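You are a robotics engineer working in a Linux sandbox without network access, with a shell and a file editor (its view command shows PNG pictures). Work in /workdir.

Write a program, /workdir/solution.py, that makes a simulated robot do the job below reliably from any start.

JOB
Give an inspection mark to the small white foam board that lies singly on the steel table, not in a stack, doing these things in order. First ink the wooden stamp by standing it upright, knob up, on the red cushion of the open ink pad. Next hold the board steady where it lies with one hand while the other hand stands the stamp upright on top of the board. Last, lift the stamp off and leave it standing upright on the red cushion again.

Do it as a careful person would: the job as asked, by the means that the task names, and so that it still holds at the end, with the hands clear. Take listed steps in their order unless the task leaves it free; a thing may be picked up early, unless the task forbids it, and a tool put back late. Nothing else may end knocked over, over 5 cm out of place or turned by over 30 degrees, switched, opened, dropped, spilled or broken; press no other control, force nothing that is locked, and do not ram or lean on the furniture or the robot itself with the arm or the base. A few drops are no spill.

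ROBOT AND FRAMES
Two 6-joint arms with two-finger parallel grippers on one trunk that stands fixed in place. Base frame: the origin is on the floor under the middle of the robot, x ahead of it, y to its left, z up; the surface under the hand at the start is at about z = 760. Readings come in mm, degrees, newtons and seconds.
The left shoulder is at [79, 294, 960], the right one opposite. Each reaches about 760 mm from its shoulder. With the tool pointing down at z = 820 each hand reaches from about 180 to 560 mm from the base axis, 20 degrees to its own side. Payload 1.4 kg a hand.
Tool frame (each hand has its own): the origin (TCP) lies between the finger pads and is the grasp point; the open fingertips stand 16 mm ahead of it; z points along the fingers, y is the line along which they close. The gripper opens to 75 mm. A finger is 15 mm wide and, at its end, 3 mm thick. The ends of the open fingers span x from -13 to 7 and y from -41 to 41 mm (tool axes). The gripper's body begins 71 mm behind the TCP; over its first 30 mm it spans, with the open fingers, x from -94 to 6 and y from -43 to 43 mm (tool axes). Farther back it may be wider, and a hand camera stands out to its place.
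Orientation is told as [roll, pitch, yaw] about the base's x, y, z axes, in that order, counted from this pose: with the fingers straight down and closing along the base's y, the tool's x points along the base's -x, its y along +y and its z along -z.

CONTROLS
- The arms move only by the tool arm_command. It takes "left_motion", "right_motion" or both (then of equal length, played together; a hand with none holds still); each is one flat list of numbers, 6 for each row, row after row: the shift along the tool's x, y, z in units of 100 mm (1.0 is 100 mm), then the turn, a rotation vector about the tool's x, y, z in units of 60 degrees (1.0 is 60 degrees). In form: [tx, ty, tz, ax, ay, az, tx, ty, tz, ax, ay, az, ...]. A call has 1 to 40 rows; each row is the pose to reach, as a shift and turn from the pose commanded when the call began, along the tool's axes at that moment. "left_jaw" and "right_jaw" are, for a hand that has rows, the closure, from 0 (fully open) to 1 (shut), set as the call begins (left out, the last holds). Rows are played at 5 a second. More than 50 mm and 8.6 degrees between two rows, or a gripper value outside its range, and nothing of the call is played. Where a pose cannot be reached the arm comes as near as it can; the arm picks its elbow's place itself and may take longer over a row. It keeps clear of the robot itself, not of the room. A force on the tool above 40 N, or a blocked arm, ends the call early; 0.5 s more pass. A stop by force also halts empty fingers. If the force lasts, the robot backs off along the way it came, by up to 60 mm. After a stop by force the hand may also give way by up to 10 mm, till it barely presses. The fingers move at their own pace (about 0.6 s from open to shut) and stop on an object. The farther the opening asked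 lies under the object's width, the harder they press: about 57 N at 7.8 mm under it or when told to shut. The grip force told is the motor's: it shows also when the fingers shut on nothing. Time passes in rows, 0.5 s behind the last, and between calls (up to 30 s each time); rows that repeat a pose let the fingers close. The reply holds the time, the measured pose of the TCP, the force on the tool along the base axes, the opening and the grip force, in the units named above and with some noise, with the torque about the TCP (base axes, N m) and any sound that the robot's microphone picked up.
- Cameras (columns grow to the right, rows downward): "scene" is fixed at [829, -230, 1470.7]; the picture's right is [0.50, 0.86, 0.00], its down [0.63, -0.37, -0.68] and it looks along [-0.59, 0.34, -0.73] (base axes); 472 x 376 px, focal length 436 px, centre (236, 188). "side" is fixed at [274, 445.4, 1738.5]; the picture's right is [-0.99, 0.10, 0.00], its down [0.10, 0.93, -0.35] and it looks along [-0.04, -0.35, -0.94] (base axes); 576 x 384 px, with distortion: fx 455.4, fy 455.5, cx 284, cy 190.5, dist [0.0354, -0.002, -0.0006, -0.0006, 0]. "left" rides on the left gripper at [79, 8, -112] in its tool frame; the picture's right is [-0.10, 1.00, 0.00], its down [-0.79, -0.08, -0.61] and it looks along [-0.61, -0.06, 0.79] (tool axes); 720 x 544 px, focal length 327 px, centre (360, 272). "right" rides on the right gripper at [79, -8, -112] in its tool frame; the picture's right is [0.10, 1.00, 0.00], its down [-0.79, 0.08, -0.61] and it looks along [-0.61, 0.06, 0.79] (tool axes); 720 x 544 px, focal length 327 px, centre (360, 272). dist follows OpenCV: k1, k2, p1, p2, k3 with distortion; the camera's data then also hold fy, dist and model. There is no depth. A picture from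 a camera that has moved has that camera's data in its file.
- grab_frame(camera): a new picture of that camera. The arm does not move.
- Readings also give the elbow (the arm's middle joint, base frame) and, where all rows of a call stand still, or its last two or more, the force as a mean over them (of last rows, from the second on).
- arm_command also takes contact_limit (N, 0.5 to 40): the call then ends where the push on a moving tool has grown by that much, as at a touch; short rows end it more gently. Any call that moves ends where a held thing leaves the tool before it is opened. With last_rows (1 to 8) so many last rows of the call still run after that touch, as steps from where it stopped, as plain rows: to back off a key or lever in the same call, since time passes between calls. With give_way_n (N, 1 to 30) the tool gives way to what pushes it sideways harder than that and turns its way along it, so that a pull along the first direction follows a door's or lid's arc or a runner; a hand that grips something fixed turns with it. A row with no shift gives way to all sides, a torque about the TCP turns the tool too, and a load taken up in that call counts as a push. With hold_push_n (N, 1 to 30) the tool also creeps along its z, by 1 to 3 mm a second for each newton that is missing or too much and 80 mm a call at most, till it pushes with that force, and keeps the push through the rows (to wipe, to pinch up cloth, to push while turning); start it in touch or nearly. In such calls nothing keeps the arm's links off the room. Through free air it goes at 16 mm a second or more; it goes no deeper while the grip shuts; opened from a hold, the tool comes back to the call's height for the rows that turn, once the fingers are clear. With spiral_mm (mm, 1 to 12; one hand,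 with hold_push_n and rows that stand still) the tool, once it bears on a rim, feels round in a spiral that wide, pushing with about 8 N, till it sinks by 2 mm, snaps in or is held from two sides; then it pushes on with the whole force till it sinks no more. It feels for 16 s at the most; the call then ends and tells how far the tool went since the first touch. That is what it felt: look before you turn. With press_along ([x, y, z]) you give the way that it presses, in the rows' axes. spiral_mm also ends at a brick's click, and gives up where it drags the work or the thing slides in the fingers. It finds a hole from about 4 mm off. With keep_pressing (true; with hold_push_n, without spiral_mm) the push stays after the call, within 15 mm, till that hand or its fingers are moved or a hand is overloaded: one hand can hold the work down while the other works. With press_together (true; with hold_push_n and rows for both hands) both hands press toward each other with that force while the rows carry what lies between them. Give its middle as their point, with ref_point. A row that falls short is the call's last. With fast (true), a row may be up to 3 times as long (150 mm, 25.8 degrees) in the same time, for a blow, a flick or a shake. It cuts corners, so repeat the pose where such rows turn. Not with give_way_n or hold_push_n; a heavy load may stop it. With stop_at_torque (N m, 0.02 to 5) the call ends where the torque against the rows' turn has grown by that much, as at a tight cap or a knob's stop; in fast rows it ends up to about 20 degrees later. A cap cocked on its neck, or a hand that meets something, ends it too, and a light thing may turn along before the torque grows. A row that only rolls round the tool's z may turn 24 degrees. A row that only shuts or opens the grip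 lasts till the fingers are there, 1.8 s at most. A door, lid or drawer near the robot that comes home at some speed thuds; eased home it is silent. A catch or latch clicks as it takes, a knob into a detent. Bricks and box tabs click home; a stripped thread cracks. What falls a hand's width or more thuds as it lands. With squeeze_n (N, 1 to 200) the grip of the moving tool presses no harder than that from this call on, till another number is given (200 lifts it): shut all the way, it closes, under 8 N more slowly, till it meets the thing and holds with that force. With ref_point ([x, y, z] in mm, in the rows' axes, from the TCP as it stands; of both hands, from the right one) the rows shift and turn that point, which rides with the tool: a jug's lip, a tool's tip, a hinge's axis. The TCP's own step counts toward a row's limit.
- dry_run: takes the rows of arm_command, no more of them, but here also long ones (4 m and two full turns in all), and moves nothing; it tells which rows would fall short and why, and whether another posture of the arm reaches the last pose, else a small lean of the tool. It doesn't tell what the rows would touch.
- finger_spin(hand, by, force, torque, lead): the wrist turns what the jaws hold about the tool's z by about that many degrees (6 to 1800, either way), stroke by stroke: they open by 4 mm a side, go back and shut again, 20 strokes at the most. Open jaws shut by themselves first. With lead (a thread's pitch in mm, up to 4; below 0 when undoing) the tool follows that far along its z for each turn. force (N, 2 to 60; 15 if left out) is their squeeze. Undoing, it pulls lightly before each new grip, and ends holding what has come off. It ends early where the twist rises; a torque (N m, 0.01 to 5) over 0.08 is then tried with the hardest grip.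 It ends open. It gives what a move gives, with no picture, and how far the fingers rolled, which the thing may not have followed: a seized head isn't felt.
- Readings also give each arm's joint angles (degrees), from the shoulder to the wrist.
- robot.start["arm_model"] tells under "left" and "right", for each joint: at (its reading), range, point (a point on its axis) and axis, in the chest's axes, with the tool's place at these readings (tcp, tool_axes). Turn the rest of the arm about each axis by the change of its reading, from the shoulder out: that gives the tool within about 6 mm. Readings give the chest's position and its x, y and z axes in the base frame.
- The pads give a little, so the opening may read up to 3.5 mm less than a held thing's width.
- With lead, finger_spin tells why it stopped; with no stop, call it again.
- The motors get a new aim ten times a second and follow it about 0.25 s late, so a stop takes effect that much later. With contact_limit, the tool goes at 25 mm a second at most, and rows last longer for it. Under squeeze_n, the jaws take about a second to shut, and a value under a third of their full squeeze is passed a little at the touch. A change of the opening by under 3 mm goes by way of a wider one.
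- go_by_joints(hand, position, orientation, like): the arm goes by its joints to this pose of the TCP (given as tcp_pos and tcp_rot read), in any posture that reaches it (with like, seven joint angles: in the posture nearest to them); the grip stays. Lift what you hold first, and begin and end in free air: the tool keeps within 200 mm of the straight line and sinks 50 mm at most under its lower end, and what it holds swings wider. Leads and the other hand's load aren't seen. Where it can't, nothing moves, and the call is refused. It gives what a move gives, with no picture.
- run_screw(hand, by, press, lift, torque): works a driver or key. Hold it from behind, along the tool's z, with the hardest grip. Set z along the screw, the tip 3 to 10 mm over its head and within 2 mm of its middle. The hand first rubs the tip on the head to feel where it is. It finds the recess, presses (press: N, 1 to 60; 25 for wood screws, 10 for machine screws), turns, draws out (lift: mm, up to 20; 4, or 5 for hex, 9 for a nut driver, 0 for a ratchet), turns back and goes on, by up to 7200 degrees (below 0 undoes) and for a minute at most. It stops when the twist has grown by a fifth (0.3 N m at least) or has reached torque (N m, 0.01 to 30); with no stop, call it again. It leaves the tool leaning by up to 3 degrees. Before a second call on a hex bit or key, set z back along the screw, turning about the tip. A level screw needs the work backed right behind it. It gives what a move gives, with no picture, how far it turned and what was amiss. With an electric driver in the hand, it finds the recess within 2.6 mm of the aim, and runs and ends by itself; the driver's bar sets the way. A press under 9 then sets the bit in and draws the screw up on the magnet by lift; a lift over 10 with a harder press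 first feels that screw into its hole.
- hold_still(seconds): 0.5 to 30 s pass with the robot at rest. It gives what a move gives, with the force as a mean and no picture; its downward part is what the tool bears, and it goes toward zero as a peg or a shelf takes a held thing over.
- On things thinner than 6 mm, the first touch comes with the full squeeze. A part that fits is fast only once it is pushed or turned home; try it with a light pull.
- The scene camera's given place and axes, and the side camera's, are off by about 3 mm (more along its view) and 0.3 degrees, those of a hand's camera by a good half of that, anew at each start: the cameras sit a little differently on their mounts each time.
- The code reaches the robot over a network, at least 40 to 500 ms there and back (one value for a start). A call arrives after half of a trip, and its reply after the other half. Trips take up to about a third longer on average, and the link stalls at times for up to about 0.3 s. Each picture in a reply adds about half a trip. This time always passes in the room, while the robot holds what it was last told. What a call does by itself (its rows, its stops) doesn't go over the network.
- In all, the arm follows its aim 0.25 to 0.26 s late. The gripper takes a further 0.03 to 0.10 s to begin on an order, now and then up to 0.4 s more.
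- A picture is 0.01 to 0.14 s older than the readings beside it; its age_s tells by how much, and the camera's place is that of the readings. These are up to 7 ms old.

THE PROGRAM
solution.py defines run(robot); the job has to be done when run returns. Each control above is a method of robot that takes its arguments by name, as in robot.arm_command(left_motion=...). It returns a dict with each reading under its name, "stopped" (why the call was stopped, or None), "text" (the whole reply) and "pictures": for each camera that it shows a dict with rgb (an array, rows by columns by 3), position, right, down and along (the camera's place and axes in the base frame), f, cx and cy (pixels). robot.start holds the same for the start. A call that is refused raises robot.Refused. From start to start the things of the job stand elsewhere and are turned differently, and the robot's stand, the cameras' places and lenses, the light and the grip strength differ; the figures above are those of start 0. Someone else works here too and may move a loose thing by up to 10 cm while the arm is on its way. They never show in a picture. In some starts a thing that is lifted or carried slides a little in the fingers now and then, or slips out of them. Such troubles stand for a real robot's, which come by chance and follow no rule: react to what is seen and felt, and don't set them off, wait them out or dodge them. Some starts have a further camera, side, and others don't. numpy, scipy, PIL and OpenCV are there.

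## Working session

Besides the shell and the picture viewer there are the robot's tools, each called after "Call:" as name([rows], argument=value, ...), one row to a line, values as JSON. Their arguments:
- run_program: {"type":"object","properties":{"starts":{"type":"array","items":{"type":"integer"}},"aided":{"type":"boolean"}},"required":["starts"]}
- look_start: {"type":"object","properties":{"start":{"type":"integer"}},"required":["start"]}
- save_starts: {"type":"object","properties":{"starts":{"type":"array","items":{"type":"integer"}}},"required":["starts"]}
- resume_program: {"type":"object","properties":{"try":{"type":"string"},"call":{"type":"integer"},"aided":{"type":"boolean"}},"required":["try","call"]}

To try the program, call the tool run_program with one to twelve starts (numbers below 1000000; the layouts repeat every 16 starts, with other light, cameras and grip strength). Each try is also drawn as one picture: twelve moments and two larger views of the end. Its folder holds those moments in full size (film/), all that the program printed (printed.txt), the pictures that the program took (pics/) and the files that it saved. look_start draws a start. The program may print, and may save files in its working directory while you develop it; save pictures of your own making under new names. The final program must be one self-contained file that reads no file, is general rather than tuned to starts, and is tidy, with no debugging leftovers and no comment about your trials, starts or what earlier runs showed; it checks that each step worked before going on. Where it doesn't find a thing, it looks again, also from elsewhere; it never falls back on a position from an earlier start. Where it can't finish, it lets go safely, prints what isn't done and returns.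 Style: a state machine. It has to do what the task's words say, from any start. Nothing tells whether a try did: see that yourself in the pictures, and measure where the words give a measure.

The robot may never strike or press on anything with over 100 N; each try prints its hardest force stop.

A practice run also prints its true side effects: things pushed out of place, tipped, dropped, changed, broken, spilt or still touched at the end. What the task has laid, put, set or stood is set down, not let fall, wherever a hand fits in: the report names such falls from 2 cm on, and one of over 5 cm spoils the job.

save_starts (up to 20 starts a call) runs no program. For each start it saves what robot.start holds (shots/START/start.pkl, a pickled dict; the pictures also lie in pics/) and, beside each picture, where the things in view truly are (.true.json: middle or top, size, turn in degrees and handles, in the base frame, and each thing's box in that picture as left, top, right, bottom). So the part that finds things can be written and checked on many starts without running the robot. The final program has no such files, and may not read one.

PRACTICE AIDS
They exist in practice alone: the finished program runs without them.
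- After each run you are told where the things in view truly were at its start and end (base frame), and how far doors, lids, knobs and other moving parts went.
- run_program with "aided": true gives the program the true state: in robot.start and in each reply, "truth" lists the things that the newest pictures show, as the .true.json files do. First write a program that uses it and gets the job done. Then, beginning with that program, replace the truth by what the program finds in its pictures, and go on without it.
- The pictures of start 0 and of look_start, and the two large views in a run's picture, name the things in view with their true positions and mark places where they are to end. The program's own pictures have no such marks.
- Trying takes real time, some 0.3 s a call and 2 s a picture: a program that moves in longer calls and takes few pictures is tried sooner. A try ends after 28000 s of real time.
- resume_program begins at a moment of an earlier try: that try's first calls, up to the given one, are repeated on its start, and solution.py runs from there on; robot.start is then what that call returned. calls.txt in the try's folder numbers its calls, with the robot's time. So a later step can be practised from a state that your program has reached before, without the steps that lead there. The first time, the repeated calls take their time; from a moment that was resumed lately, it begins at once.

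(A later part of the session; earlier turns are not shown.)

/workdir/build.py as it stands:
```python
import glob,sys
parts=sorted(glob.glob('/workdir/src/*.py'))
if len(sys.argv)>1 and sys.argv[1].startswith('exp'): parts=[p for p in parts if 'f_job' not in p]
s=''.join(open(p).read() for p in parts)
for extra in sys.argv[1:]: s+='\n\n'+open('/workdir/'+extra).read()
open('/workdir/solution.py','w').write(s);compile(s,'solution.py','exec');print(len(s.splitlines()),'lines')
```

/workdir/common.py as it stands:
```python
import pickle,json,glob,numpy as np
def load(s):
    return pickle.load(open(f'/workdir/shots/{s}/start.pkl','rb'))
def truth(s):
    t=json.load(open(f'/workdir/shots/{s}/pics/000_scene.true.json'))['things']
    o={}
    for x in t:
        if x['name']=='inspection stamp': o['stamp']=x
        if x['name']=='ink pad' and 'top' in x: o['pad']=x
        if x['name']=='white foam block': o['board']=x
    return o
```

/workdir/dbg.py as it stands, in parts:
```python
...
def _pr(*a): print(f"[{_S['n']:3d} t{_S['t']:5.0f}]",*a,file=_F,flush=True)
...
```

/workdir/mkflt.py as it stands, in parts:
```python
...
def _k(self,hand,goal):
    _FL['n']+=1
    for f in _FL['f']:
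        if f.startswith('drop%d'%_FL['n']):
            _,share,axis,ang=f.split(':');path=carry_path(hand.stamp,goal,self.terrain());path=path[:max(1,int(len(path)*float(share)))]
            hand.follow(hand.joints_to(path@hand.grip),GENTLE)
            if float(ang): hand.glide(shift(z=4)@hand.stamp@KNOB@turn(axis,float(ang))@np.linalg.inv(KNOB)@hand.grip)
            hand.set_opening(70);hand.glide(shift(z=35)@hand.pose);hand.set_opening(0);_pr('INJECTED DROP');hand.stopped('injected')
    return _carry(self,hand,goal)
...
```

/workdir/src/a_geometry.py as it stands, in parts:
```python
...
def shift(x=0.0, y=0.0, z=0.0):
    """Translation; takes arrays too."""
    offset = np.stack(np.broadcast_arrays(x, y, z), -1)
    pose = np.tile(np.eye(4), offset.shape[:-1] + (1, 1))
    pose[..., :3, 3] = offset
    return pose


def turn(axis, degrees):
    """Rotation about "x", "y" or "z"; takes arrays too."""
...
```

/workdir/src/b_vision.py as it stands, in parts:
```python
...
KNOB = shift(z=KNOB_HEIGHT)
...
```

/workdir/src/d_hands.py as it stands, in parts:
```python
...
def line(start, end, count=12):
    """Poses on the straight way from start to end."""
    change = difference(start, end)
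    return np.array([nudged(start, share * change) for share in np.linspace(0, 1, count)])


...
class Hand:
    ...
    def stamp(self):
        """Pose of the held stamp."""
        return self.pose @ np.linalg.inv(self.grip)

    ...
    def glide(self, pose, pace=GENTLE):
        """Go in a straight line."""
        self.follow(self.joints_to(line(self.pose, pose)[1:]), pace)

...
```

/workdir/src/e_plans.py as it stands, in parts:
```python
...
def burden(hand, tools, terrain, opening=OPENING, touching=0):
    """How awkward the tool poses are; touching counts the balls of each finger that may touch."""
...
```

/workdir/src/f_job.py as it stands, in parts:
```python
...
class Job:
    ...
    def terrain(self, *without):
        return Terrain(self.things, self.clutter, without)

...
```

View /workdir/view/m.png

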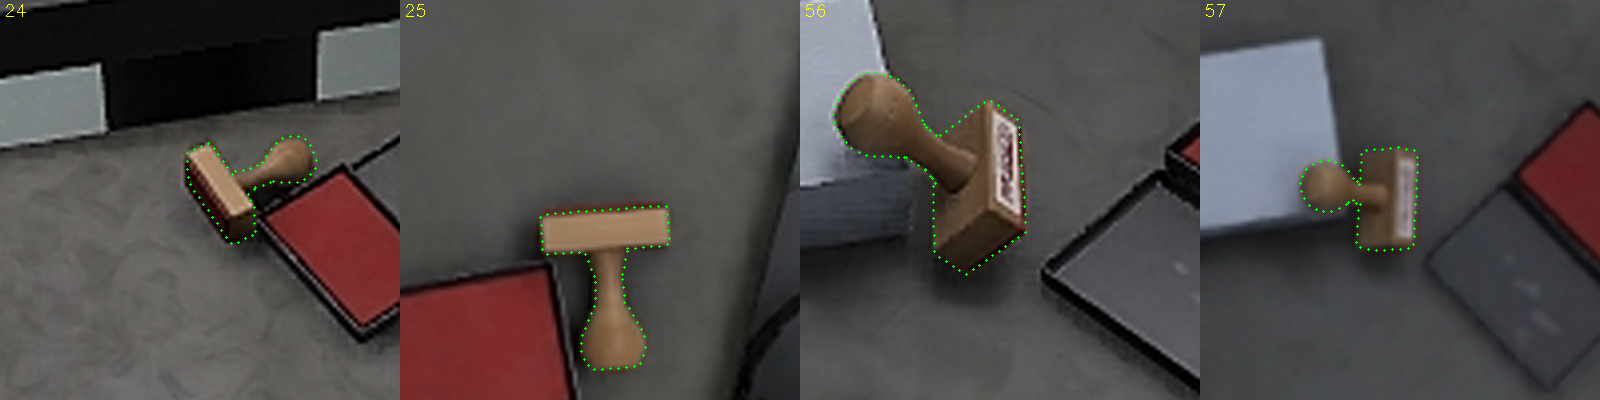

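```bash
cd /workdir && head -1 flt.py; cat sm.py; python mkflt.py 9=drop1:0.5:x:25 13=drop2:0.5:x:25 >/dev/null; cp flt.py /tmp/flt_new.py; grep -h FAULTS runs/018*/dbg.txt
```

```text
_TAB=[([355.1, 169.8, 957.6, 256.7, -88.4, 1016.2], ['noside']), ([318.0, 101.7, 958.1, 342.3, -194.1, 957.2], ['drop1:0.4:x:0']), ([353.8, 178.6, 957.8, 272.3, -447.7, 955.4], ['drop1:0.3:x:35']), ([356.7, 169.2, 957.7, 325.3, -79.2, 958.0], ['drop2:0.45:x:-35'])]
import sys,glob,re
pat=re.compile(sys.argv[2]) if len(sys.argv)>2 else re.compile('SETBACK|STOPPED|SOUND')
for r in sorted(glob.glob(f'runs/{sys.argv[1]}*')):
    L=open(r+'/dbg.txt').read().splitlines();print('##',r,' '.join(l.split('== ')[1] for l in L if '== ' in l))
    for l in L:
        if pat.search(l): print(re.sub(' +',' ',l).replace('[ ','[')[:230])
[  0 t    0] FAULTS ['drop1:0.3:x:35']
[  0 t    0] FAULTS ['drop2:0.45:x:-35']
[  0 t    0] FAULTS ['noside']
[  0 t    0] FAULTS ['drop1:0.4:x:0']
```

```bash
cd /workdir && python mkflt.py 9=drop1:0.3:x:35 13=drop2:0.45:x:-35 3=drop3:0.5:x:0 5=drop1:0.6:y:40 && python build.py dbg.py flt.py
```

```text
1618 lines
```

Call:
run_program(starts=[9,13,3,5], aided=true)

```text
start 9: the program ran to its end; ended at 179 s after 94 calls; force stops 0; side effects: none; picture: runs/019_start9/film.png
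truly, at the start (base frame, mm): inspection stamp middle [269.0, -109.0, 798.0], turned -159.0 degrees; ink pad top [321.0, 32.0, 774.0], turned 26.0 degrees; white foam block middle [536.0, -35.0, 777.0], turned 147.0 degrees; ink pad middle [305.0, 65.0, 768.0], turned 26.0 degrees; count key middle [489.0, -308.0, 797.0], slid to -0.0 (shut 0.0, open 5.0); zero key middle [489.0, -347.0, 797.0], slid to -0.0 (shut 0.0, open 5.0); tally counter middle [505.0, -325.0, 783.0], turned -90.0 degrees; second hooked bottom flap middle [530.0, 356.0, 773.0], turned to 2.5 degrees (shut 90.0, open 0.0); second hooked bottom flap middle [543.0, 358.0, 789.0], turned to 3.7 degrees (shut 90.0, open 0.0); second hooked bottom flap middle [541.0, 360.0, 786.0], turned to 3.5 degrees (shut 90.0, open 0.0); second hooked bottom flap middle [532.0, 358.0, 770.0], turned to 2.2 degrees (shut 90.0, open 0.0); second hooked bottom flap middle [540.0, 362.0, 783.0], turned to 2.7 degrees (shut 90.0, open 0.0); second hooked bottom flap middle [539.0, 363.0, 779.0], turned to 2.5 degrees (shut 90.0, open 0.0); second hooked bottom flap middle [534.0, 360.0, 767.0], turned to 2.0 degrees (shut 90.0, open 0.0); second hooked bottom flap middle [538.0, 365.0, 776.0], turned to 2.3 degrees (shut 90.0, open 0.0); second hooked bottom flap middle [559.0, 357.0, 791.0], turned to 2.5 degrees (shut 90.0, open 0.0)
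truly, at the end (base frame, mm): inspection stamp middle [318.0, 30.0, 812.0], turned -154.0 degrees; ink pad top [321.0, 32.0, 774.0], turned 27.0 degrees; white foam block middle [537.0, -35.0, 777.0], turned 148.0 degrees; zero key middle [489.0, -347.0, 797.0], slid to -0.0 (shut 0.0, open 5.0); count key middle [489.0, -308.0, 797.0], slid to -0.0 (shut 0.0, open 5.0); tally counter middle [505.0, -325.0, 783.0], turned -90.0 degrees; bottom tongue flap middle [539.0, 380.0, 791.0], turned to -3.5 degrees (shut 90.0, open 0.0); bottom tongue flap middle [528.0, 378.0, 775.0], turned to -2.6 degrees (shut 90.0, open 0.0); second hooked bottom flap middle [543.0, 358.0, 789.0], turned to 3.7 degrees (shut 90.0, open 0.0); second hooked bottom flap middle [530.0, 356.0, 773.0], turned to 2.5 degrees (shut 90.0, open 0.0); second hooked bottom flap middle [541.0, 360.0, 786.0], turned to 3.5 degrees (shut 90.0, open 0.0); second hooked bottom flap middle [540.0, 362.0, 783.0], turned to 2.7 degrees (shut 90.0, open 0.0); bottom tongue flap middle [552.0, 378.0, 794.0], turned to -3.7 degrees (shut 90.0, open 0.0); second hooked bottom flap middle [538.0, 365.0, 776.0], turned to 2.3 degrees (shut 90.0, open 0.0); bottom tongue flap middle [562.0, 381.0, 797.0], turned to -3.7 degrees (shut 90.0, open 0.0); bottom tongue flap middle [565.0, 374.0, 800.0], turned to -3.5 degrees (shut 90.0, open 0.0)
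truly, parts that move: count key slides from 0 (shut) to 5 (open) mm: -0 at the start, -0 to -0 on the way, -0 at the end; zero key slides from 0 (shut) to 5 (open) mm: -0 at the start, -0 to -0 on the way, -0 at the end; second hooked bottom flap turns from 90 (shut) to 0 (open) degrees: 2.5 at the start, 2.5 to 2.5 on the way, 2.5 at the end; second hooked bottom flap turns from 90 (shut) to 0 (open) degrees: 3.7 at the start, 3.7 to 3.7 on the way, 3.7 at the end; second hooked bottom flap turns from 90 (shut) to 0 (open) degrees: 3.5 at the start, 3.5 to 3.5 on the way, 3.5 at the end; second hooked bottom flap turns from 90 (shut) to 0 (open) degrees: 2.2 at the start, 2.2 to 2.2 on the way, 2.2 at the end; second hooked bottom flap turns from 90 (shut) to 0 (open) degrees: 2.7 at the start, 2.7 to 2.7 on the way, 2.7 at the end; second hooked bottom flap turns from 90 (shut) to 0 (open) degrees: 2.5 at the start, 2.5 to 2.5 on the way, 2.5 at the end
Could not ink the stamp on the cushion: the left arm does not reach.
The board is marked, and the stamp stands on its cushion.

start 13: the program ran to its end; ended at 243 s after 131 calls; force stops 0; side effects: none; picture: runs/019_start13/film.png
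truly, at the start (base frame, mm): inspection stamp middle [395.0, -15.0, 798.0], turned -92.0 degrees; ink pad top [414.0, 201.0, 774.0], turned -96.0 degrees; white foam block middle [550.0, -4.0, 777.0], turned 140.0 degrees; ink pad middle [450.0, 197.0, 768.0], turned -96.0 degrees; count key middle [489.0, -258.0, 797.0], slid to -0.0 (shut 0.0, open 5.0); zero key middle [489.0, -297.0, 797.0], slid to -0.0 (shut 0.0, open 5.0); tally counter middle [505.0, -275.0, 783.0], turned -90.0 degrees; second hooked bottom flap middle [530.0, 406.0, 773.0], turned to 2.5 degrees (shut 90.0, open 0.0); second hooked bottom flap middle [543.0, 408.0, 789.0], turned to 3.7 degrees (shut 90.0, open 0.0); second hooked bottom flap middle [541.0, 410.0, 786.0], turned to 3.5 degrees (shut 90.0, open 0.0); second hooked bottom flap middle [532.0, 408.0, 770.0], turned to 2.2 degrees (shut 90.0, open 0.0); second hooked bottom flap middle [540.0, 412.0, 783.0], turned to 2.7 degrees (shut 90.0, open 0.0); second hooked bottom flap middle [539.0, 413.0, 779.0], turned to 2.5 degrees (shut 90.0, open 0.0); second hooked bottom flap middle [559.0, 407.0, 791.0], turned to 2.5 degrees (shut 90.0, open 0.0); second hooked bottom flap middle [534.0, 410.0, 767.0], turned to 2.0 degrees (shut 90.0, open 0.0); second hooked bottom flap middle [538.0, 415.0, 776.0], turned to 2.3 degrees (shut 90.0, open 0.0)
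truly, at the end (base frame, mm): inspection stamp middle [410.0, 203.0, 812.0], turned -95.0 degrees; ink pad top [415.0, 200.0, 774.0], turned -95.0 degrees; white foam block middle [548.0, -3.0, 777.0], turned 140.0 degrees; zero key middle [489.0, -297.0, 797.0], slid to -0.0 (shut 0.0, open 5.0); count key middle [489.0, -258.0, 797.0], slid to -0.0 (shut 0.0, open 5.0); bottom tongue flap middle [539.0, 430.0, 791.0], turned to -3.5 degrees (shut 90.0, open 0.0); bottom tongue flap middle [528.0, 428.0, 775.0], turned to -2.6 degrees (shut 90.0, open 0.0); second hooked bottom flap middle [530.0, 406.0, 773.0], turned to 2.5 degrees (shut 90.0, open 0.0); second hooked bottom flap middle [543.0, 408.0, 789.0], turned to 3.7 degrees (shut 90.0, open 0.0); check scale tare button middle [496.0, -511.0, 779.0], slid to -0.0 (shut 0.0, open 2.0); ink pad middle [451.0, 197.0, 768.0], turned -95.0 degrees; tally counter middle [505.0, -275.0, 783.0], turned -90.0 degrees; bottom tongue flap middle [552.0, 428.0, 794.0], turned to -3.7 degrees (shut 90.0, open 0.0); second hooked bottom flap middle [559.0, 407.0, 791.0], turned to 2.5 degrees (shut 90.0, open 0.0); bottom tongue flap middle [565.0, 424.0, 800.0], turned to -3.5 degrees (shut 90.0, open 0.0); second hooked bottom flap middle [573.0, 403.0, 798.0], turned to 3.6 degrees (shut 90.0, open 0.0)
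truly, parts that move: count key slides from 0 (shut) to 5 (open) mm: -0 at the start, -0 to -0 on the way, -0 at the end; zero key slides from 0 (shut) to 5 (open) mm: -0 at the start, -0 to -0 on the way, -0 at the end; second hooked bottom flap turns from 90 (shut) to 0 (open) degrees: 2.5 at the start, 2.5 to 2.5 on the way, 2.5 at the end; second hooked bottom flap turns from 90 (shut) to 0 (open) degrees: 3.7 at the start, 3.7 to 3.7 on the way, 3.7 at the end; second hooked bottom flap turns from 90 (shut) to 0 (open) degrees: 3.5 at the start, 3.5 to 3.5 on the way, 3.5 at the end; second hooked bottom flap turns from 90 (shut) to 0 (open) degrees: 2.2 at the start, 2.2 to 2.2 on the way, 2.2 at the end; second hooked bottom flap turns from 90 (shut) to 0 (open) degrees: 2.7 at the start, 2.7 to 2.7 on the way, 2.7 at the end; second hooked bottom flap turns from 90 (shut) to 0 (open) degrees: 2.5 at the start, 2.5 to 2.5 on the way, 2.5 at the end
Could not stand the stamp on the held board: the left arm stopped short: injected.
The board is marked, and the stamp stands on its cushion.

start 3: the program ran to its end; ended at 180 s after 96 calls; force stops 0; side effects: none; picture: runs/019_start3/film.png
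truly, at the start (base frame, mm): inspection stamp middle [332.0, 33.0, 798.0], turned 33.0 degrees; ink pad top [289.0, 178.0, 774.0], turned -1.0 degrees; white foam block middle [555.0, -12.0, 777.0], turned -15.0 degrees; count key middle [489.0, -208.0, 797.0], slid to -0.0 (shut 0.0, open 5.0); ink pad middle [290.0, 214.0, 768.0], turned -1.0 degrees; zero key middle [489.0, -247.0, 797.0], slid to -0.0 (shut 0.0, open 5.0); tally counter middle [505.0, -225.0, 783.0], turned -90.0 degrees; check scale tare button middle [496.0, -461.0, 779.0], slid to -0.0 (shut 0.0, open 2.0); check scale middle [585.0, -410.0, 769.0], turned -93.0 degrees
truly, at the end (base frame, mm): inspection stamp middle [285.0, 176.0, 812.0], turned -2.0 degrees; ink pad top [290.0, 178.0, 774.0], turned -1.0 degrees; white foam block middle [555.0, -11.0, 777.0], turned -15.0 degrees; check scale tare button middle [496.0, -461.0, 779.0], slid to -0.0 (shut 0.0, open 2.0); ink pad middle [290.0, 214.0, 768.0], turned -1.0 degrees; zero key middle [489.0, -247.0, 797.0], slid to -0.0 (shut 0.0, open 5.0); second hooked bottom flap middle [530.0, 456.0, 773.0], turned to 2.5 degrees (shut 90.0, open 0.0); bottom tongue flap middle [539.0, 480.0, 791.0], turned to -3.5 degrees (shut 90.0, open 0.0); second hooked bottom flap middle [543.0, 458.0, 789.0], turned to 3.7 degrees (shut 90.0, open 0.0); bottom tongue flap middle [528.0, 478.0, 775.0], turned to -2.6 degrees (shut 90.0, open 0.0); bottom tongue flap middle [530.0, 480.0, 772.0], turned to -2.5 degrees (shut 90.0, open 0.0); bottom tongue flap middle [534.0, 486.0, 778.0], turned to -2.3 degrees (shut 90.0, open 0.0); bottom tongue flap middle [552.0, 478.0, 794.0], turned to -3.7 degrees (shut 90.0, open 0.0); bottom tongue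 flap middle [532.0, 482.0, 769.0], turned to -2.3 degrees (shut 90.0, open 0.0); second hooked bottom flap middle [559.0, 457.0, 791.0], turned to 2.5 degrees (shut 90.0, open 0.0); count key middle [489.0, -208.0, 797.0], slid to -0.0 (shut 0.0, open 5.0)
truly, parts that move: count key slides from 0 (shut) to 5 (open) mm: -0 at the start, -0 to -0 on the way, -0 at the end; zero key slides from 0 (shut) to 5 (open) mm: -0 at the start, -0 to -0 on the way, -0 at the end; check scale tare button slides from 0 (shut) to 2 (open) mm: -0 at the start, -0 to -0 on the way, -0 at the end; second hooked bottom flap turns from 90 (shut) to 0 (open) degrees: 2.5 at the start, 2.5 to 2.5 on the way, 2.5 at the end; second hooked bottom flap turns from 90 (shut) to 0 (open) degrees: 3.7 at the start, 3.7 to 3.7 on the way, 3.7 at the end; bottom tongue flap turns from 90 (shut) to 0 (open) degrees: -3.5 at the start, -3.5 to -3.5 on the way, -3.5 at the end; second hooked bottom flap turns from 90 (shut) to 0 (open) degrees: 3.5 at the start, 3.5 to 3.5 on the way, 3.5 at the end; bottom tongue flap turns from 90 (shut) to 0 (open) degrees: -3.8 at the start, -3.8 to -3.8 on the way, -3.8 at the end
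Could not leave the stamp on the cushion: the left arm stopped short: injected.
The board is marked, and the stamp stands on its cushion.

start 5: the program ran to its end; ended at 215 s after 95 calls; force stops 0; side effects: none; picture: runs/019_start5/film.png
truly, at the start (base frame, mm): inspection stamp middle [327.0, -67.0, 798.0], turned 104.0 degrees; ink pad top [283.0, 274.0, 774.0], turned -100.0 degrees; white foam block middle [475.0, -54.0, 777.0], turned 41.0 degrees; ink pad middle [319.0, 268.0, 768.0], turned -100.0 degrees; count key middle [439.0, -258.0, 797.0], slid to -0.0 (shut 0.0, open 5.0); zero key middle [439.0, -297.0, 797.0], slid to -0.0 (shut 0.0, open 5.0); tally counter middle [455.0, -275.0, 783.0], turned -90.0 degrees; second hooked bottom flap middle [493.0, 408.0, 789.0], turned to 3.7 degrees (shut 90.0, open 0.0); second hooked bottom flap middle [480.0, 406.0, 773.0], turned to 2.5 degrees (shut 90.0, open 0.0); second hooked bottom flap middle [491.0, 410.0, 786.0], turned to 3.5 degrees (shut 90.0, open 0.0); second hooked bottom flap middle [490.0, 412.0, 783.0], turned to 2.7 degrees (shut 90.0, open 0.0); second hooked bottom flap middle [482.0, 408.0, 770.0], turned to 2.2 degrees (shut 90.0, open 0.0); second hooked bottom flap middle [509.0, 407.0, 791.0], turned to 2.5 degrees (shut 90.0, open 0.0); second hooked bottom flap middle [489.0, 413.0, 779.0], turned to 2.5 degrees (shut 90.0, open 0.0); second hooked bottom flap middle [523.0, 403.0, 798.0], turned to 3.6 degrees (shut 90.0, open 0.0); second hooked bottom flap middle [488.0, 415.0, 776.0], turned to 2.3 degrees (shut 90.0, open 0.0)
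truly, at the end (base frame, mm): inspection stamp middle [282.0, 276.0, 812.0], turned 81.0 degrees; ink pad top [283.0, 274.0, 774.0], turned -100.0 degrees; white foam block middle [477.0, -53.0, 777.0], turned 41.0 degrees; ink pad middle [319.0, 268.0, 768.0], turned -100.0 degrees; zero key middle [439.0, -297.0, 797.0], slid to -0.0 (shut 0.0, open 5.0); bottom tongue flap middle [489.0, 430.0, 791.0], turned to -3.5 degrees (shut 90.0, open 0.0); second hooked bottom flap middle [493.0, 408.0, 789.0], turned to 3.7 degrees (shut 90.0, open 0.0); count key middle [439.0, -258.0, 797.0], slid to -0.0 (shut 0.0, open 5.0); bottom tongue flap middle [478.0, 428.0, 775.0], turned to -2.6 degrees (shut 90.0, open 0.0); second hooked bottom flap middle [480.0, 406.0, 773.0], turned to 2.5 degrees (shut 90.0, open 0.0); bottom tongue flap middle [502.0, 428.0, 794.0], turned to -3.7 degrees (shut 90.0, open 0.0); check scale tare button middle [446.0, -511.0, 779.0], slid to -0.0 (shut 0.0, open 2.0); second hooked bottom flap middle [509.0, 407.0, 791.0], turned to 2.5 degrees (shut 90.0, open 0.0); bottom tongue flap middle [515.0, 424.0, 800.0], turned to -3.5 degrees (shut 90.0, open 0.0); bottom tongue flap middle [512.0, 431.0, 797.0], turned to -3.7 degrees (shut 90.0, open 0.0); second hooked bottom flap middle [523.0, 403.0, 798.0], turned to 3.6 degrees (shut 90.0, open 0.0)
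truly, parts that move: count key slides from 0 (shut) to 5 (open) mm: -0 at the start, -0 to -0 on the way, -0 at the end; zero key slides from 0 (shut) to 5 (open) mm: -0 at the start, -0 to -0 on the way, -0 at the end; second hooked bottom flap turns from 90 (shut) to 0 (open) degrees: 3.7 at the start, 3.7 to 3.7 on the way, 3.7 at the end; second hooked bottom flap turns from 90 (shut) to 0 (open) degrees: 2.5 at the start, 2.5 to 2.5 on the way, 2.5 at the end; second hooked bottom flap turns from 90 (shut) to 0 (open) degrees: 3.5 at the start, 3.5 to 3.5 on the way, 3.5 at the end; second hooked bottom flap turns from 90 (shut) to 0 (open) degrees: 2.7 at the start, 2.7 to 2.7 on the way, 2.7 at the end; second hooked bottom flap turns from 90 (shut) to 0 (open) degrees: 2.2 at the start, 2.2 to 2.2 on the way, 2.2 at the end; second hooked bottom flap turns from 90 (shut) to 0 (open) degrees: 2.5 at the start, 2.5 to 2.5 on the way, 2.5 at the end
Could not ink the stamp on the cushion: the left arm stopped short: injected.
The board is marked, and the stamp stands on its cushion.
```

```bash
cd /workdir && python sm.py 019 'SETBACK|STOPPED|SOUND|INJECT|failed'; grep -n -A48 INJECT runs/019_start13/dbg.txt | cut -c1-210 | sed 's/  */ /g'
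```

```text
## runs/019_start13 survey fetch ink hold mark recover survey fetch ink hold mark put_back survey
[54 t 98] INJECTED DROP
[54 t 98] !! SETBACK mark the left arm stopped short: injected
## runs/019_start3 survey fetch ink hold mark put_back recover survey fetch put_back survey
[67 t 125] INJECTED DROP
[67 t 125] !! SETBACK put_back the left arm stopped short: injected
## runs/019_start5 survey fetch ink recover survey fetch ink hold mark put_back survey
[21 t 48] INJECTED DROP
[21 t 48] !! SETBACK ink the left arm stopped short: injected
## runs/019_start9 survey fetch ink recover survey fetch ink hold mark put_back survey
[16 t 29] failed l glide [2.4 -5.8 -5.5 -32.2 -13.7 1.3] lag [0.3 -0.8 0.4 -0.6 -0.3 0.3] F [1.2, -5.2, -1.2] q [-63.0 32.0 95.0 30.0 5.0 -16.0] cmd [-62.5 31.4 95.5 29.2 4.2 -15.7] | time: 29.0 ; left_tcp_pos: [264.9, -96.9, 844.
[16 t 29] !! SETBACK ink the left arm does not reach
61:[ 54 t 98] INJECTED DROP
62-[ 54 t 98] !! SETBACK mark the left arm stopped short: injected
63-[ 54 t 98] == recover
64-[ 54 t 98] == survey
65-[ 57 t 107] l travel [ 0.6 1.0 -0.6 -0.1 0.1 0.3] q [ 21.0 1.0 103.0 71.0 -1.0 3.0]
66-[ 58 t 109] r glide [-1.6 0.4 -3.7 -0.1 0.4 0.3] lag [ 0.1 -1.1 -0.3 0.0 0.2 0.2] F [0.1, 0.1, -2.8]
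67-[ 60 t 118] r travel [ 0.7 -1.4 2.1 -0.1 -0.3 0.1] q [-21.0 -2.0 103.0 70.0 3.0 -6.0]
68-[ 62 t 118] find (61, 'scene') board q0.99 [551.5 -0.0 794.1] yaw 140 lean 0.3 err 0.1s | true [549.0, -4.0, 777.0] yaw 140.0 tilt 0 foot 760.0
69-[ 62 t 118] find (61, 'scene') pad q0.89 [ 416.1 201.8 773.9] yaw 84 lean 0.4 err 0.0s | true [414.0, 201.0, 774.0] yaw -96.0 tilt None foot 0
70-[ 62 t 118] find (61, 'scene') stamp q0.92 [ 491.5 97.2 760.0] yaw 25 lean 0.1 err 0.1s | true [488.0, 93.0, 798.0] yaw -156.0 tilt 0 foot 760.0
71-[ 62 t 118] find (62, 'side') board q0.98 [549.2 -1.7 794.2] yaw 140 lean 0.1 err 0.1s | true [549.0, -4.0, 777.0] yaw 140.0 tilt 0 foot 760.0
72-[ 62 t 118] find (62, 'side') pad q0.99 [ 413.7 201.4 774.0] yaw 84 lean 0.0 err 0.0s | true [414.0, 201.0, 774.0] yaw -96.0 tilt None foot 0
73-[ 62 t 118] find (62, 'side') stamp q0.90 [ 487.2 95.0 760.0] yaw 24 lean 0.0 err 0.1s | true [488.0, 93.0, 798.0] yaw -156.0 tilt 0 foot 760.0
74-[ 62 t 118] == fetch
75-[ 63 t 121] l set_opening 62.0 62.4 0.0
76-[ 64 t 126] l travel [ 4.3 -0.9 3.6 -0.8 -1.4 -0.2] q [-22.0 36.0 73.0 55.0 -15.0 40.0]
77-[ 65 t 126] find (65, 'left') stamp q0.96 [ 487.8 95.8 760.0] yaw 24 lean 0.1 err [ 2.7 1.9 2.9 1.1 -1.9 -1.1] 0.2s | true [488.0, 93.0, 798.0] yaw -156.0 tilt 0 foot 760.0
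78-[ 67 t 129] find (67, 'left') stamp q0.97 [ 487.8 94.9 760.0] yaw 24 lean 0.0 err [ 2.7 2.4 2.6 0.9 -1.9 -1.1] 0.2s | true [488.0, 93.0, 798.0] yaw -156.0 tilt 0 foot 760.0
79-[ 67 t 129] l settle [-0.1 0.6 -0.5 -0.3 -0.2 -0.0]
80-[ 68 t 132] l set_opening 0 27.1 38.4
81-[ 69 t 134] l glide [-0.6 -0.2 -6.0 0.3 0.6 -0.0] lag [-0.0 -1.4 -0.3 0.3 -0.0 -0.1] F [-0.8, -0.3, -2.6]
82-[ 70 t 134] held (70, 'left') q0.90 [ 486.8 95.5 775.8] yaw 25 lean 1.2 d [ 0.2 0.5 1.8 0.4 -1.4 0.8] | true [486.0, 93.0, 812.0] yaw -156.0 tilt 1 foot 773.0
83-[ 70 t 134] == ink
84-[ 72 t 139] held (72, 'left') q0.82 [ 413.2 203.0 794.2] yaw 84 lean 0.0 d [-1.3 0.6 1.0 -0.1 0.1 -0.3] | true [411.0, 200.0, 831.0] yaw -97.0 tilt 1 foot 792.0
85-[ 72 t 139] find (72, 'left') pad q0.74 [ 416.1 202.2 773.9] yaw 85 lean 0.0 err [ 2.1 2.0 4.1 0.5 -0.9 -1.5] 0.2s | true [414.0, 201.0, 774.0] yaw -96.0 tilt None foot 0
86-[ 73 t 140] l glide [-1.1 -1.1 -1.4 -0.0 0.2 0.0] lag [-0.0 0.6 0.1 -0.2 0.2 0.1] F [-0.8, 0.8, 1.9]
87-[ 74 t 141] l glide [-0.8 1.0 -2.2 0.1 0.5 0.2] lag [ 0.2 -0.2 -0.2 -0.2 0.2 0.3] F [-2.0, -0.4, -0.9]
88-[ 74 t 141] l settle [-0.8 1.0 -2.2 0.1 0.5 0.2]
89-[ 75 t 143] l touch_down [-0.9 0.6 2.3 0.1 0.5 -0.2] F [-1.8, 0.3, 7.7]
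90-[ 76 t 143] held (76, 'left') q0.83 [ 414.9 202.7 776.3] yaw 85 lean 0.5 d [ 0.1 -0.1 0.0 0.1 -0.1 0.3] | true [414.0, 202.0, 812.0] yaw -96.0 tilt 0 foot 774.0
91-[ 78 t 147] l set_opening 62.0 62.2 0.0
92-[ 79 t 147] held (79, 'left') q0.94 [ 416.2 203.0 775.4] yaw 85 lean 0.5 d [ 1.5 0.4 -1.9 -0.7 -0.6 -0.3] | true [414.0, 202.0, 812.0] yaw -96.0 tilt 0 foot 774.0
93-[ 79 t 147] == hold
94-[ 81 t 155] l travel [ 0.9 1.0 -1.0 -0.3 0.0 -0.2] q [ 20.0 -1.0 104.0 70.0 -1.0 4.0]
95-[ 82 t 158] r set_opening 75.0 74.8 0.0
96-[ 83 t 164] r travel [ 1.7 -0.3 3.7 -0.0 -0.6 -0.0] q [ 12.0 49.0 59.0 51.0 37.0 -61.0]
97-[ 84 t 164] find (84, 'right') board q0.99 [549.8 -0.7 794.1] yaw 139 lean 0.0 err [ 1.0 -0.9 -4.9 -1.1 1.4 -0.1] 0.1s | true [549.0, -4.0, 777.0] yaw 140.0 tilt 0 foot 760.0
98-[ 85 t 168] r set_opening 0 0.1 21.3
99-[ 87 t 170] find (87, 'right') board q0.90 [549.4 -0.2 794.1] yaw 139 lean 0.0 err [ 1.2 -1.2 -5.6 -1.3 1.4 -0.0] 0.1s | true [549.0, -4.0, 777.0] yaw 140.0 tilt 0 foot 760.0
100-[ 88 t 172] r glide [-0.6 0.3 -3.4 -0.0 0.2 -0.1] lag [ 0.1 0.5 -0.1 0.2 -0.4 0.2] F [5.5, 0.5, 0.5]
101-[ 89 t 172] r glide [-0.3 -1.2 -2.7 -0.2 0.2 -0.2] lag [ 0.1 -0.3 -0.6 0.4 -0.2 -0.2] F [6.6, 1.0, -0.9]
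102-[ 90 t 173] r glide [-0.6 -0.5 -0.1 -0.1 0.1 -0.0] lag [ 0.2 -0.7 -0.6 0.2 0.3 -0.2] F [4.1, 1.1, -1.3]
103-[ 90 t 173] r settle [-0.6 -0.5 -0.1 -0.1 0.1 -0.0]
104-[ 92 t 176] r bearing [-0.64, -0.32, 1.82]
105-[ 94 t 180] r bearing [-2.67, -1.16, 6.74]
106-[ 94 t 180] == mark
107-[ 94 t 180] l set_opening 62.0 62.2 0.1
108-[ 95 t 185] l travel [ 0.0 -0.5 0.5 -0.0 0.2 0.1] q [ -4.0 -2.0 129.0 23.0 -24.0 33.0]
109-[ 96 t 185] find (96, 'left') stamp q0.97 [ 415.0 203.7 774.0] yaw 84 lean 0.1 err [ 2.7 1.7 4.2 1.8 -1.7 -0.6] 0.2s | true [414.0, 202.0, 812.0] yaw -96.0 tilt 0 foot 774.0
```

View /workdir/runs/019_start13/film.png

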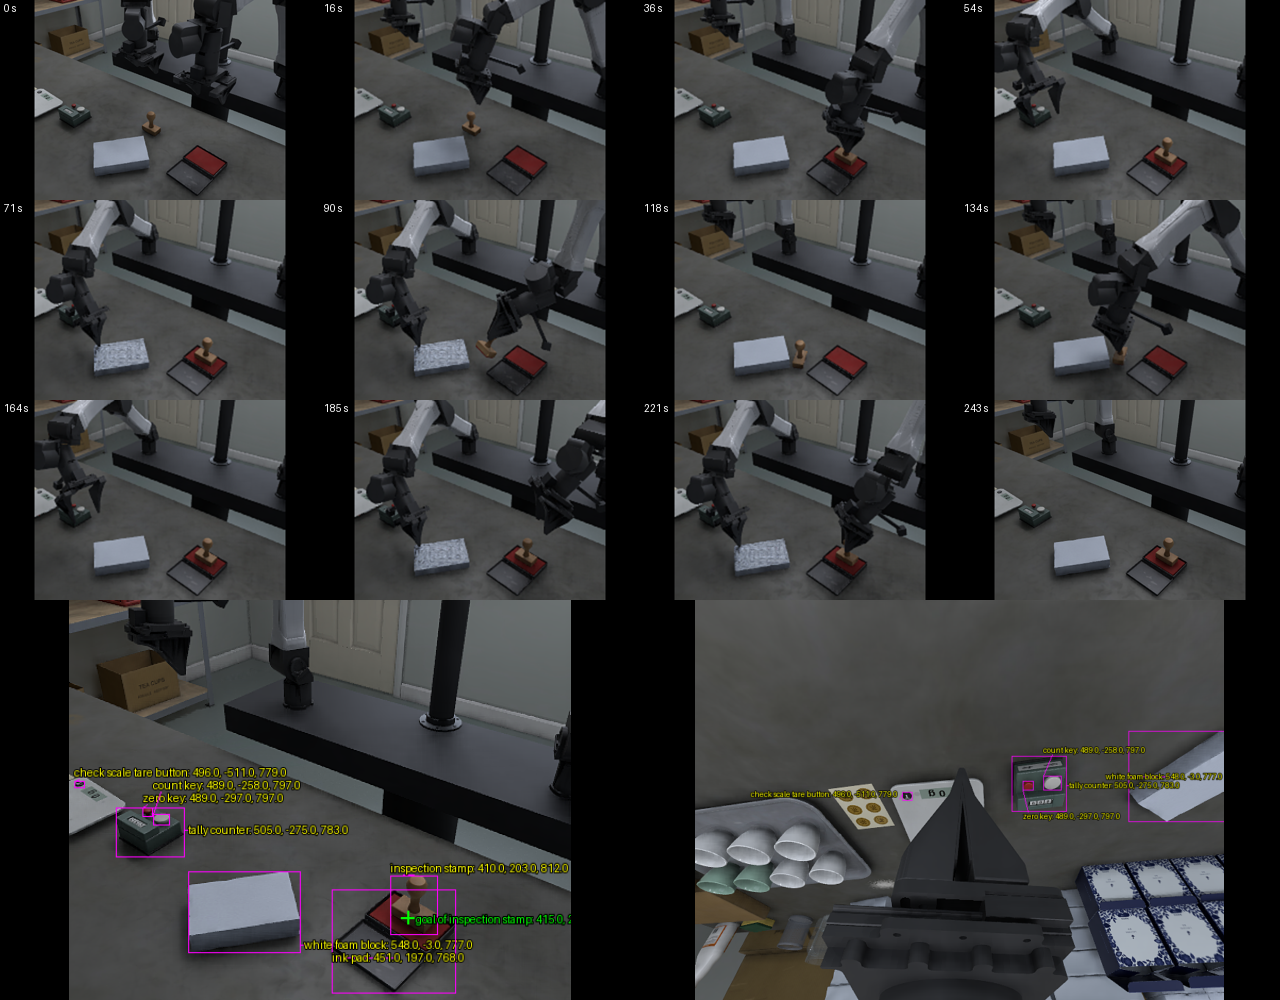

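```bash
cd /workdir && for s in 5 3; do grep -A26 INJECT runs/019_start$s/dbg.txt | grep -E 'stamp|held|==|opening|touch' | cut -c1-220 | sed 's/  */ /g'; echo; done
```

```text
[ 21 t 48] == recover
[ 21 t 48] == survey
[ 26 t 57] find (25, 'scene') stamp q0.86 [ 316.2 87.5 760.0] yaw 105 lean 0.0 err 1.2s | true [306.0, 89.0, 798.0] yaw 100.0 tilt 0 foot 760.0
[ 26 t 57] find (26, 'side') stamp q0.94 [ 304.0 87.5 760.0] yaw 100 lean 0.1 err 0.1s | true [306.0, 89.0, 798.0] yaw 100.0 tilt 0 foot 760.0
[ 26 t 57] == fetch
[ 27 t 63] l set_opening 62.0 61.8 0.1
[ 29 t 67] find (29, 'left') stamp q0.99 [ 309.2 87.7 759.9] yaw 102 lean 0.1 err [ 1.1 0.4 4.0 -0.1 0.5 0.9] 0.1s | true [306.0, 89.0, 798.0] yaw 100.0 tilt 0 foot 760.0
[ 31 t 70] find (31, 'left') stamp q0.98 [ 309.1 87.5 760.0] yaw 102 lean 0.0 err [ 1.2 0.6 3.2 -0.0 0.6 0.9] 0.2s | true [306.0, 89.0, 798.0] yaw 100.0 tilt 0 foot 760.0
[ 32 t 74] l set_opening 0 26.9 33.5
[ 34 t 76] held (34, 'left') q0.85 [ 307.5 88.7 777.8] yaw 102 lean 0.6 d [-0.2 -0.0 0.5 0.3 0.0 0.1] | true [304.0, 90.0, 816.0] yaw 100.0 tilt 0 foot 777.0
[ 34 t 76] == ink
[ 36 t 81] held (36, 'left') q0.87 [ 285.1 273.5 791.0] yaw 84 lean 1.6 d [ 1.0 -0.1 -2.2 -1.1 -1.4 3.7] | true [283.0, 274.0, 830.0] yaw 83.0 tilt 2 foot 791.0
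[ 38 t 86] l touch_down [ 2.3 -0.5 -1.5 -0.3 -0.3 0.2] F [0.5, 0.6, 7.9]
[ 39 t 86] held (39, 'left') q0.87 [ 283.9 270.9 773.1] yaw 81 lean 1.1 d [-1.6 -0.2 0.6 -0.4 1.2 -0.2] | true [281.0, 272.0, 813.0] yaw 81.0 tilt 2 foot 774.0

[ 67 t 125] == recover
[ 67 t 125] == survey
[ 75 t 144] find (74, 'scene') stamp q0.83 [ 422.6 82.1 760.0] yaw 173 lean 0.0 err 1.1s | true [422.0, 85.0, 798.0] yaw -8.0 tilt 0 foot 760.0
[ 75 t 144] find (75, 'side') stamp q0.91 [ 420.3 85.9 760.0] yaw 172 lean 0.1 err 0.1s | true [422.0, 85.0, 798.0] yaw -8.0 tilt 0 foot 760.0
[ 75 t 144] == fetch
[ 76 t 149] l set_opening 62.0 61.5 0.1
[ 78 t 153] find (78, 'left') stamp q0.95 [ 423.1 89.3 760.2] yaw 172 lean 0.2 err [-7.0 -7.1 9.8 -5.9 -4.0 -0.8] 0.2s | true [422.0, 85.0, 798.0] yaw -8.0 tilt 0 foot 760.0
[ 80 t 155] find (80, 'left') stamp q0.97 [ 420.9 90.1 760.1] yaw 172 lean 0.1 err [-5.8 -7.5 6.3 -5.2 -3.5 -0.3] 0.2s | true [422.0, 85.0, 798.0] yaw -8.0 tilt 0 foot 760.0
[ 82 t 160] l set_opening 0 27.1 39.4
[ 84 t 162] held (84, 'left') q0.79 [ 421.8 91.0 774.8] yaw 173 lean 2.9 d [ 1.4 0.9 -3.4 -1.1 2.6 0.7] | true [422.0, 87.0, 817.0] yaw -8.0 tilt 2 foot 778.0
[ 84 t 162] == put_back
[ 86 t 166] held (86, 'left') q0.82 [ 289.9 175.1 795.5] yaw 178 lean 0.7 d [-1.1 0.0 1.2 -0.3 0.2 -0.1] | true [288.0, 168.0, 836.0] yaw -3.0 tilt 3 foot 796.0
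```

View /workdir/runs/019_start5/film.png

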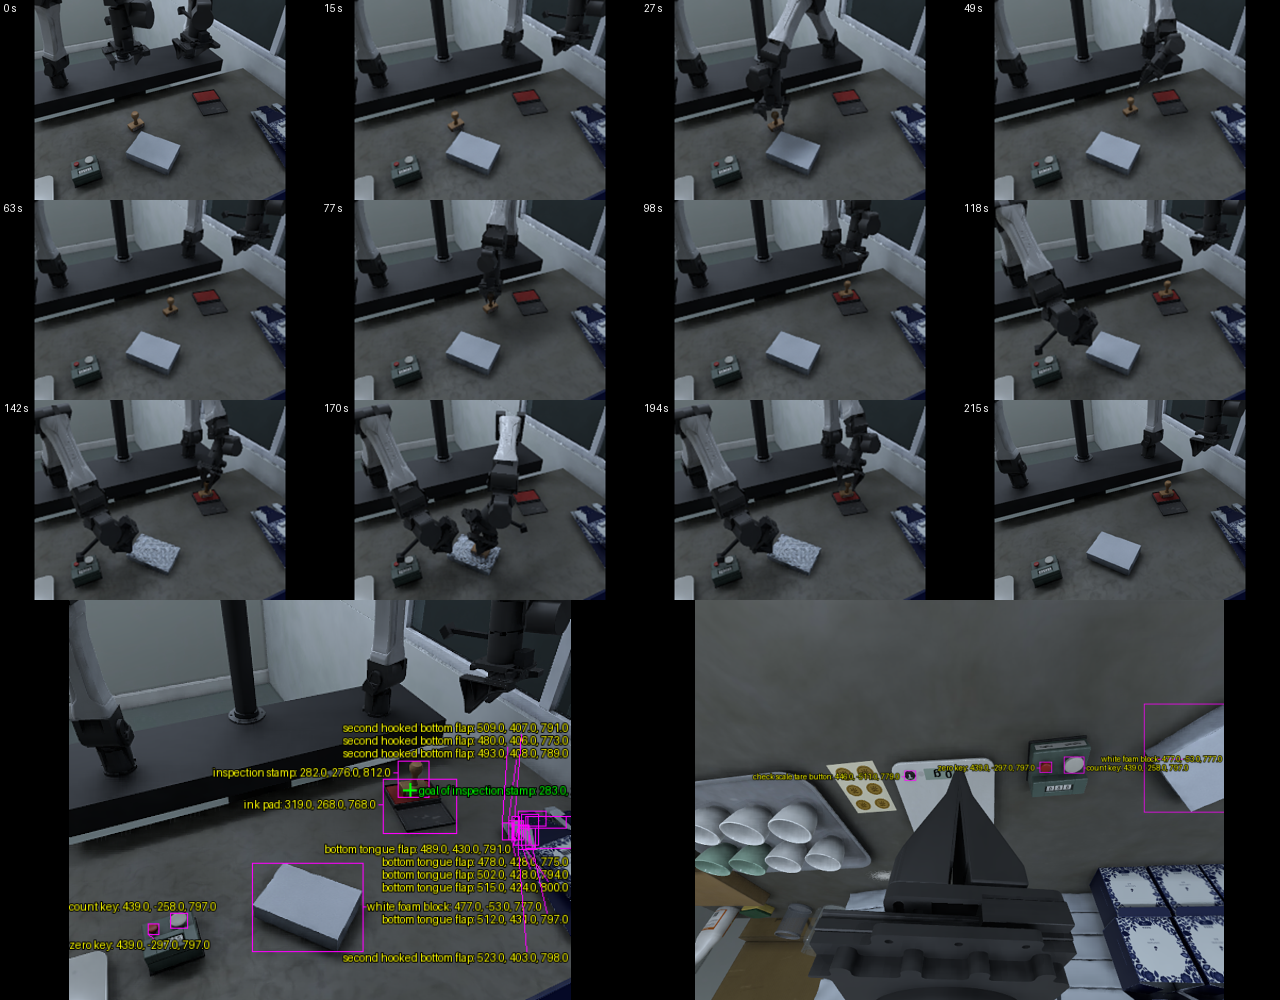

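```bash
cd /workdir && python - <<'E'
s=open('mkflt.py').read()
s=s.replace("""            if float(ang): hand.glide(shift(z=4)@hand.stamp@KNOB@turn(axis,float(ang))@np.linalg.inv(KNOB)@hand.grip)
""","""            for a in (float(ang),-float(ang)) if float(ang) else ():
                T=shift(z=-6 if abs(a)>50 else 4)@hand.stamp@KNOB@turn(axis,a)@np.linalg.inv(KNOB)@hand.grip
                if np.isfinite(burden(hand,line(hand.pose,T),self.terrain())).all(): hand.glide(T);break
            else: _pr('no tilt')
""")
open('mkflt.py','w').write(s)
E
python mkflt.py 9=drop1:0.3:x:55 13=drop1:0.45:x:-55 3=drop1:0.3:x:55 5=drop1:0.6:x:55 && python build.py dbg.py flt.py
```

```text
1621 lines
```

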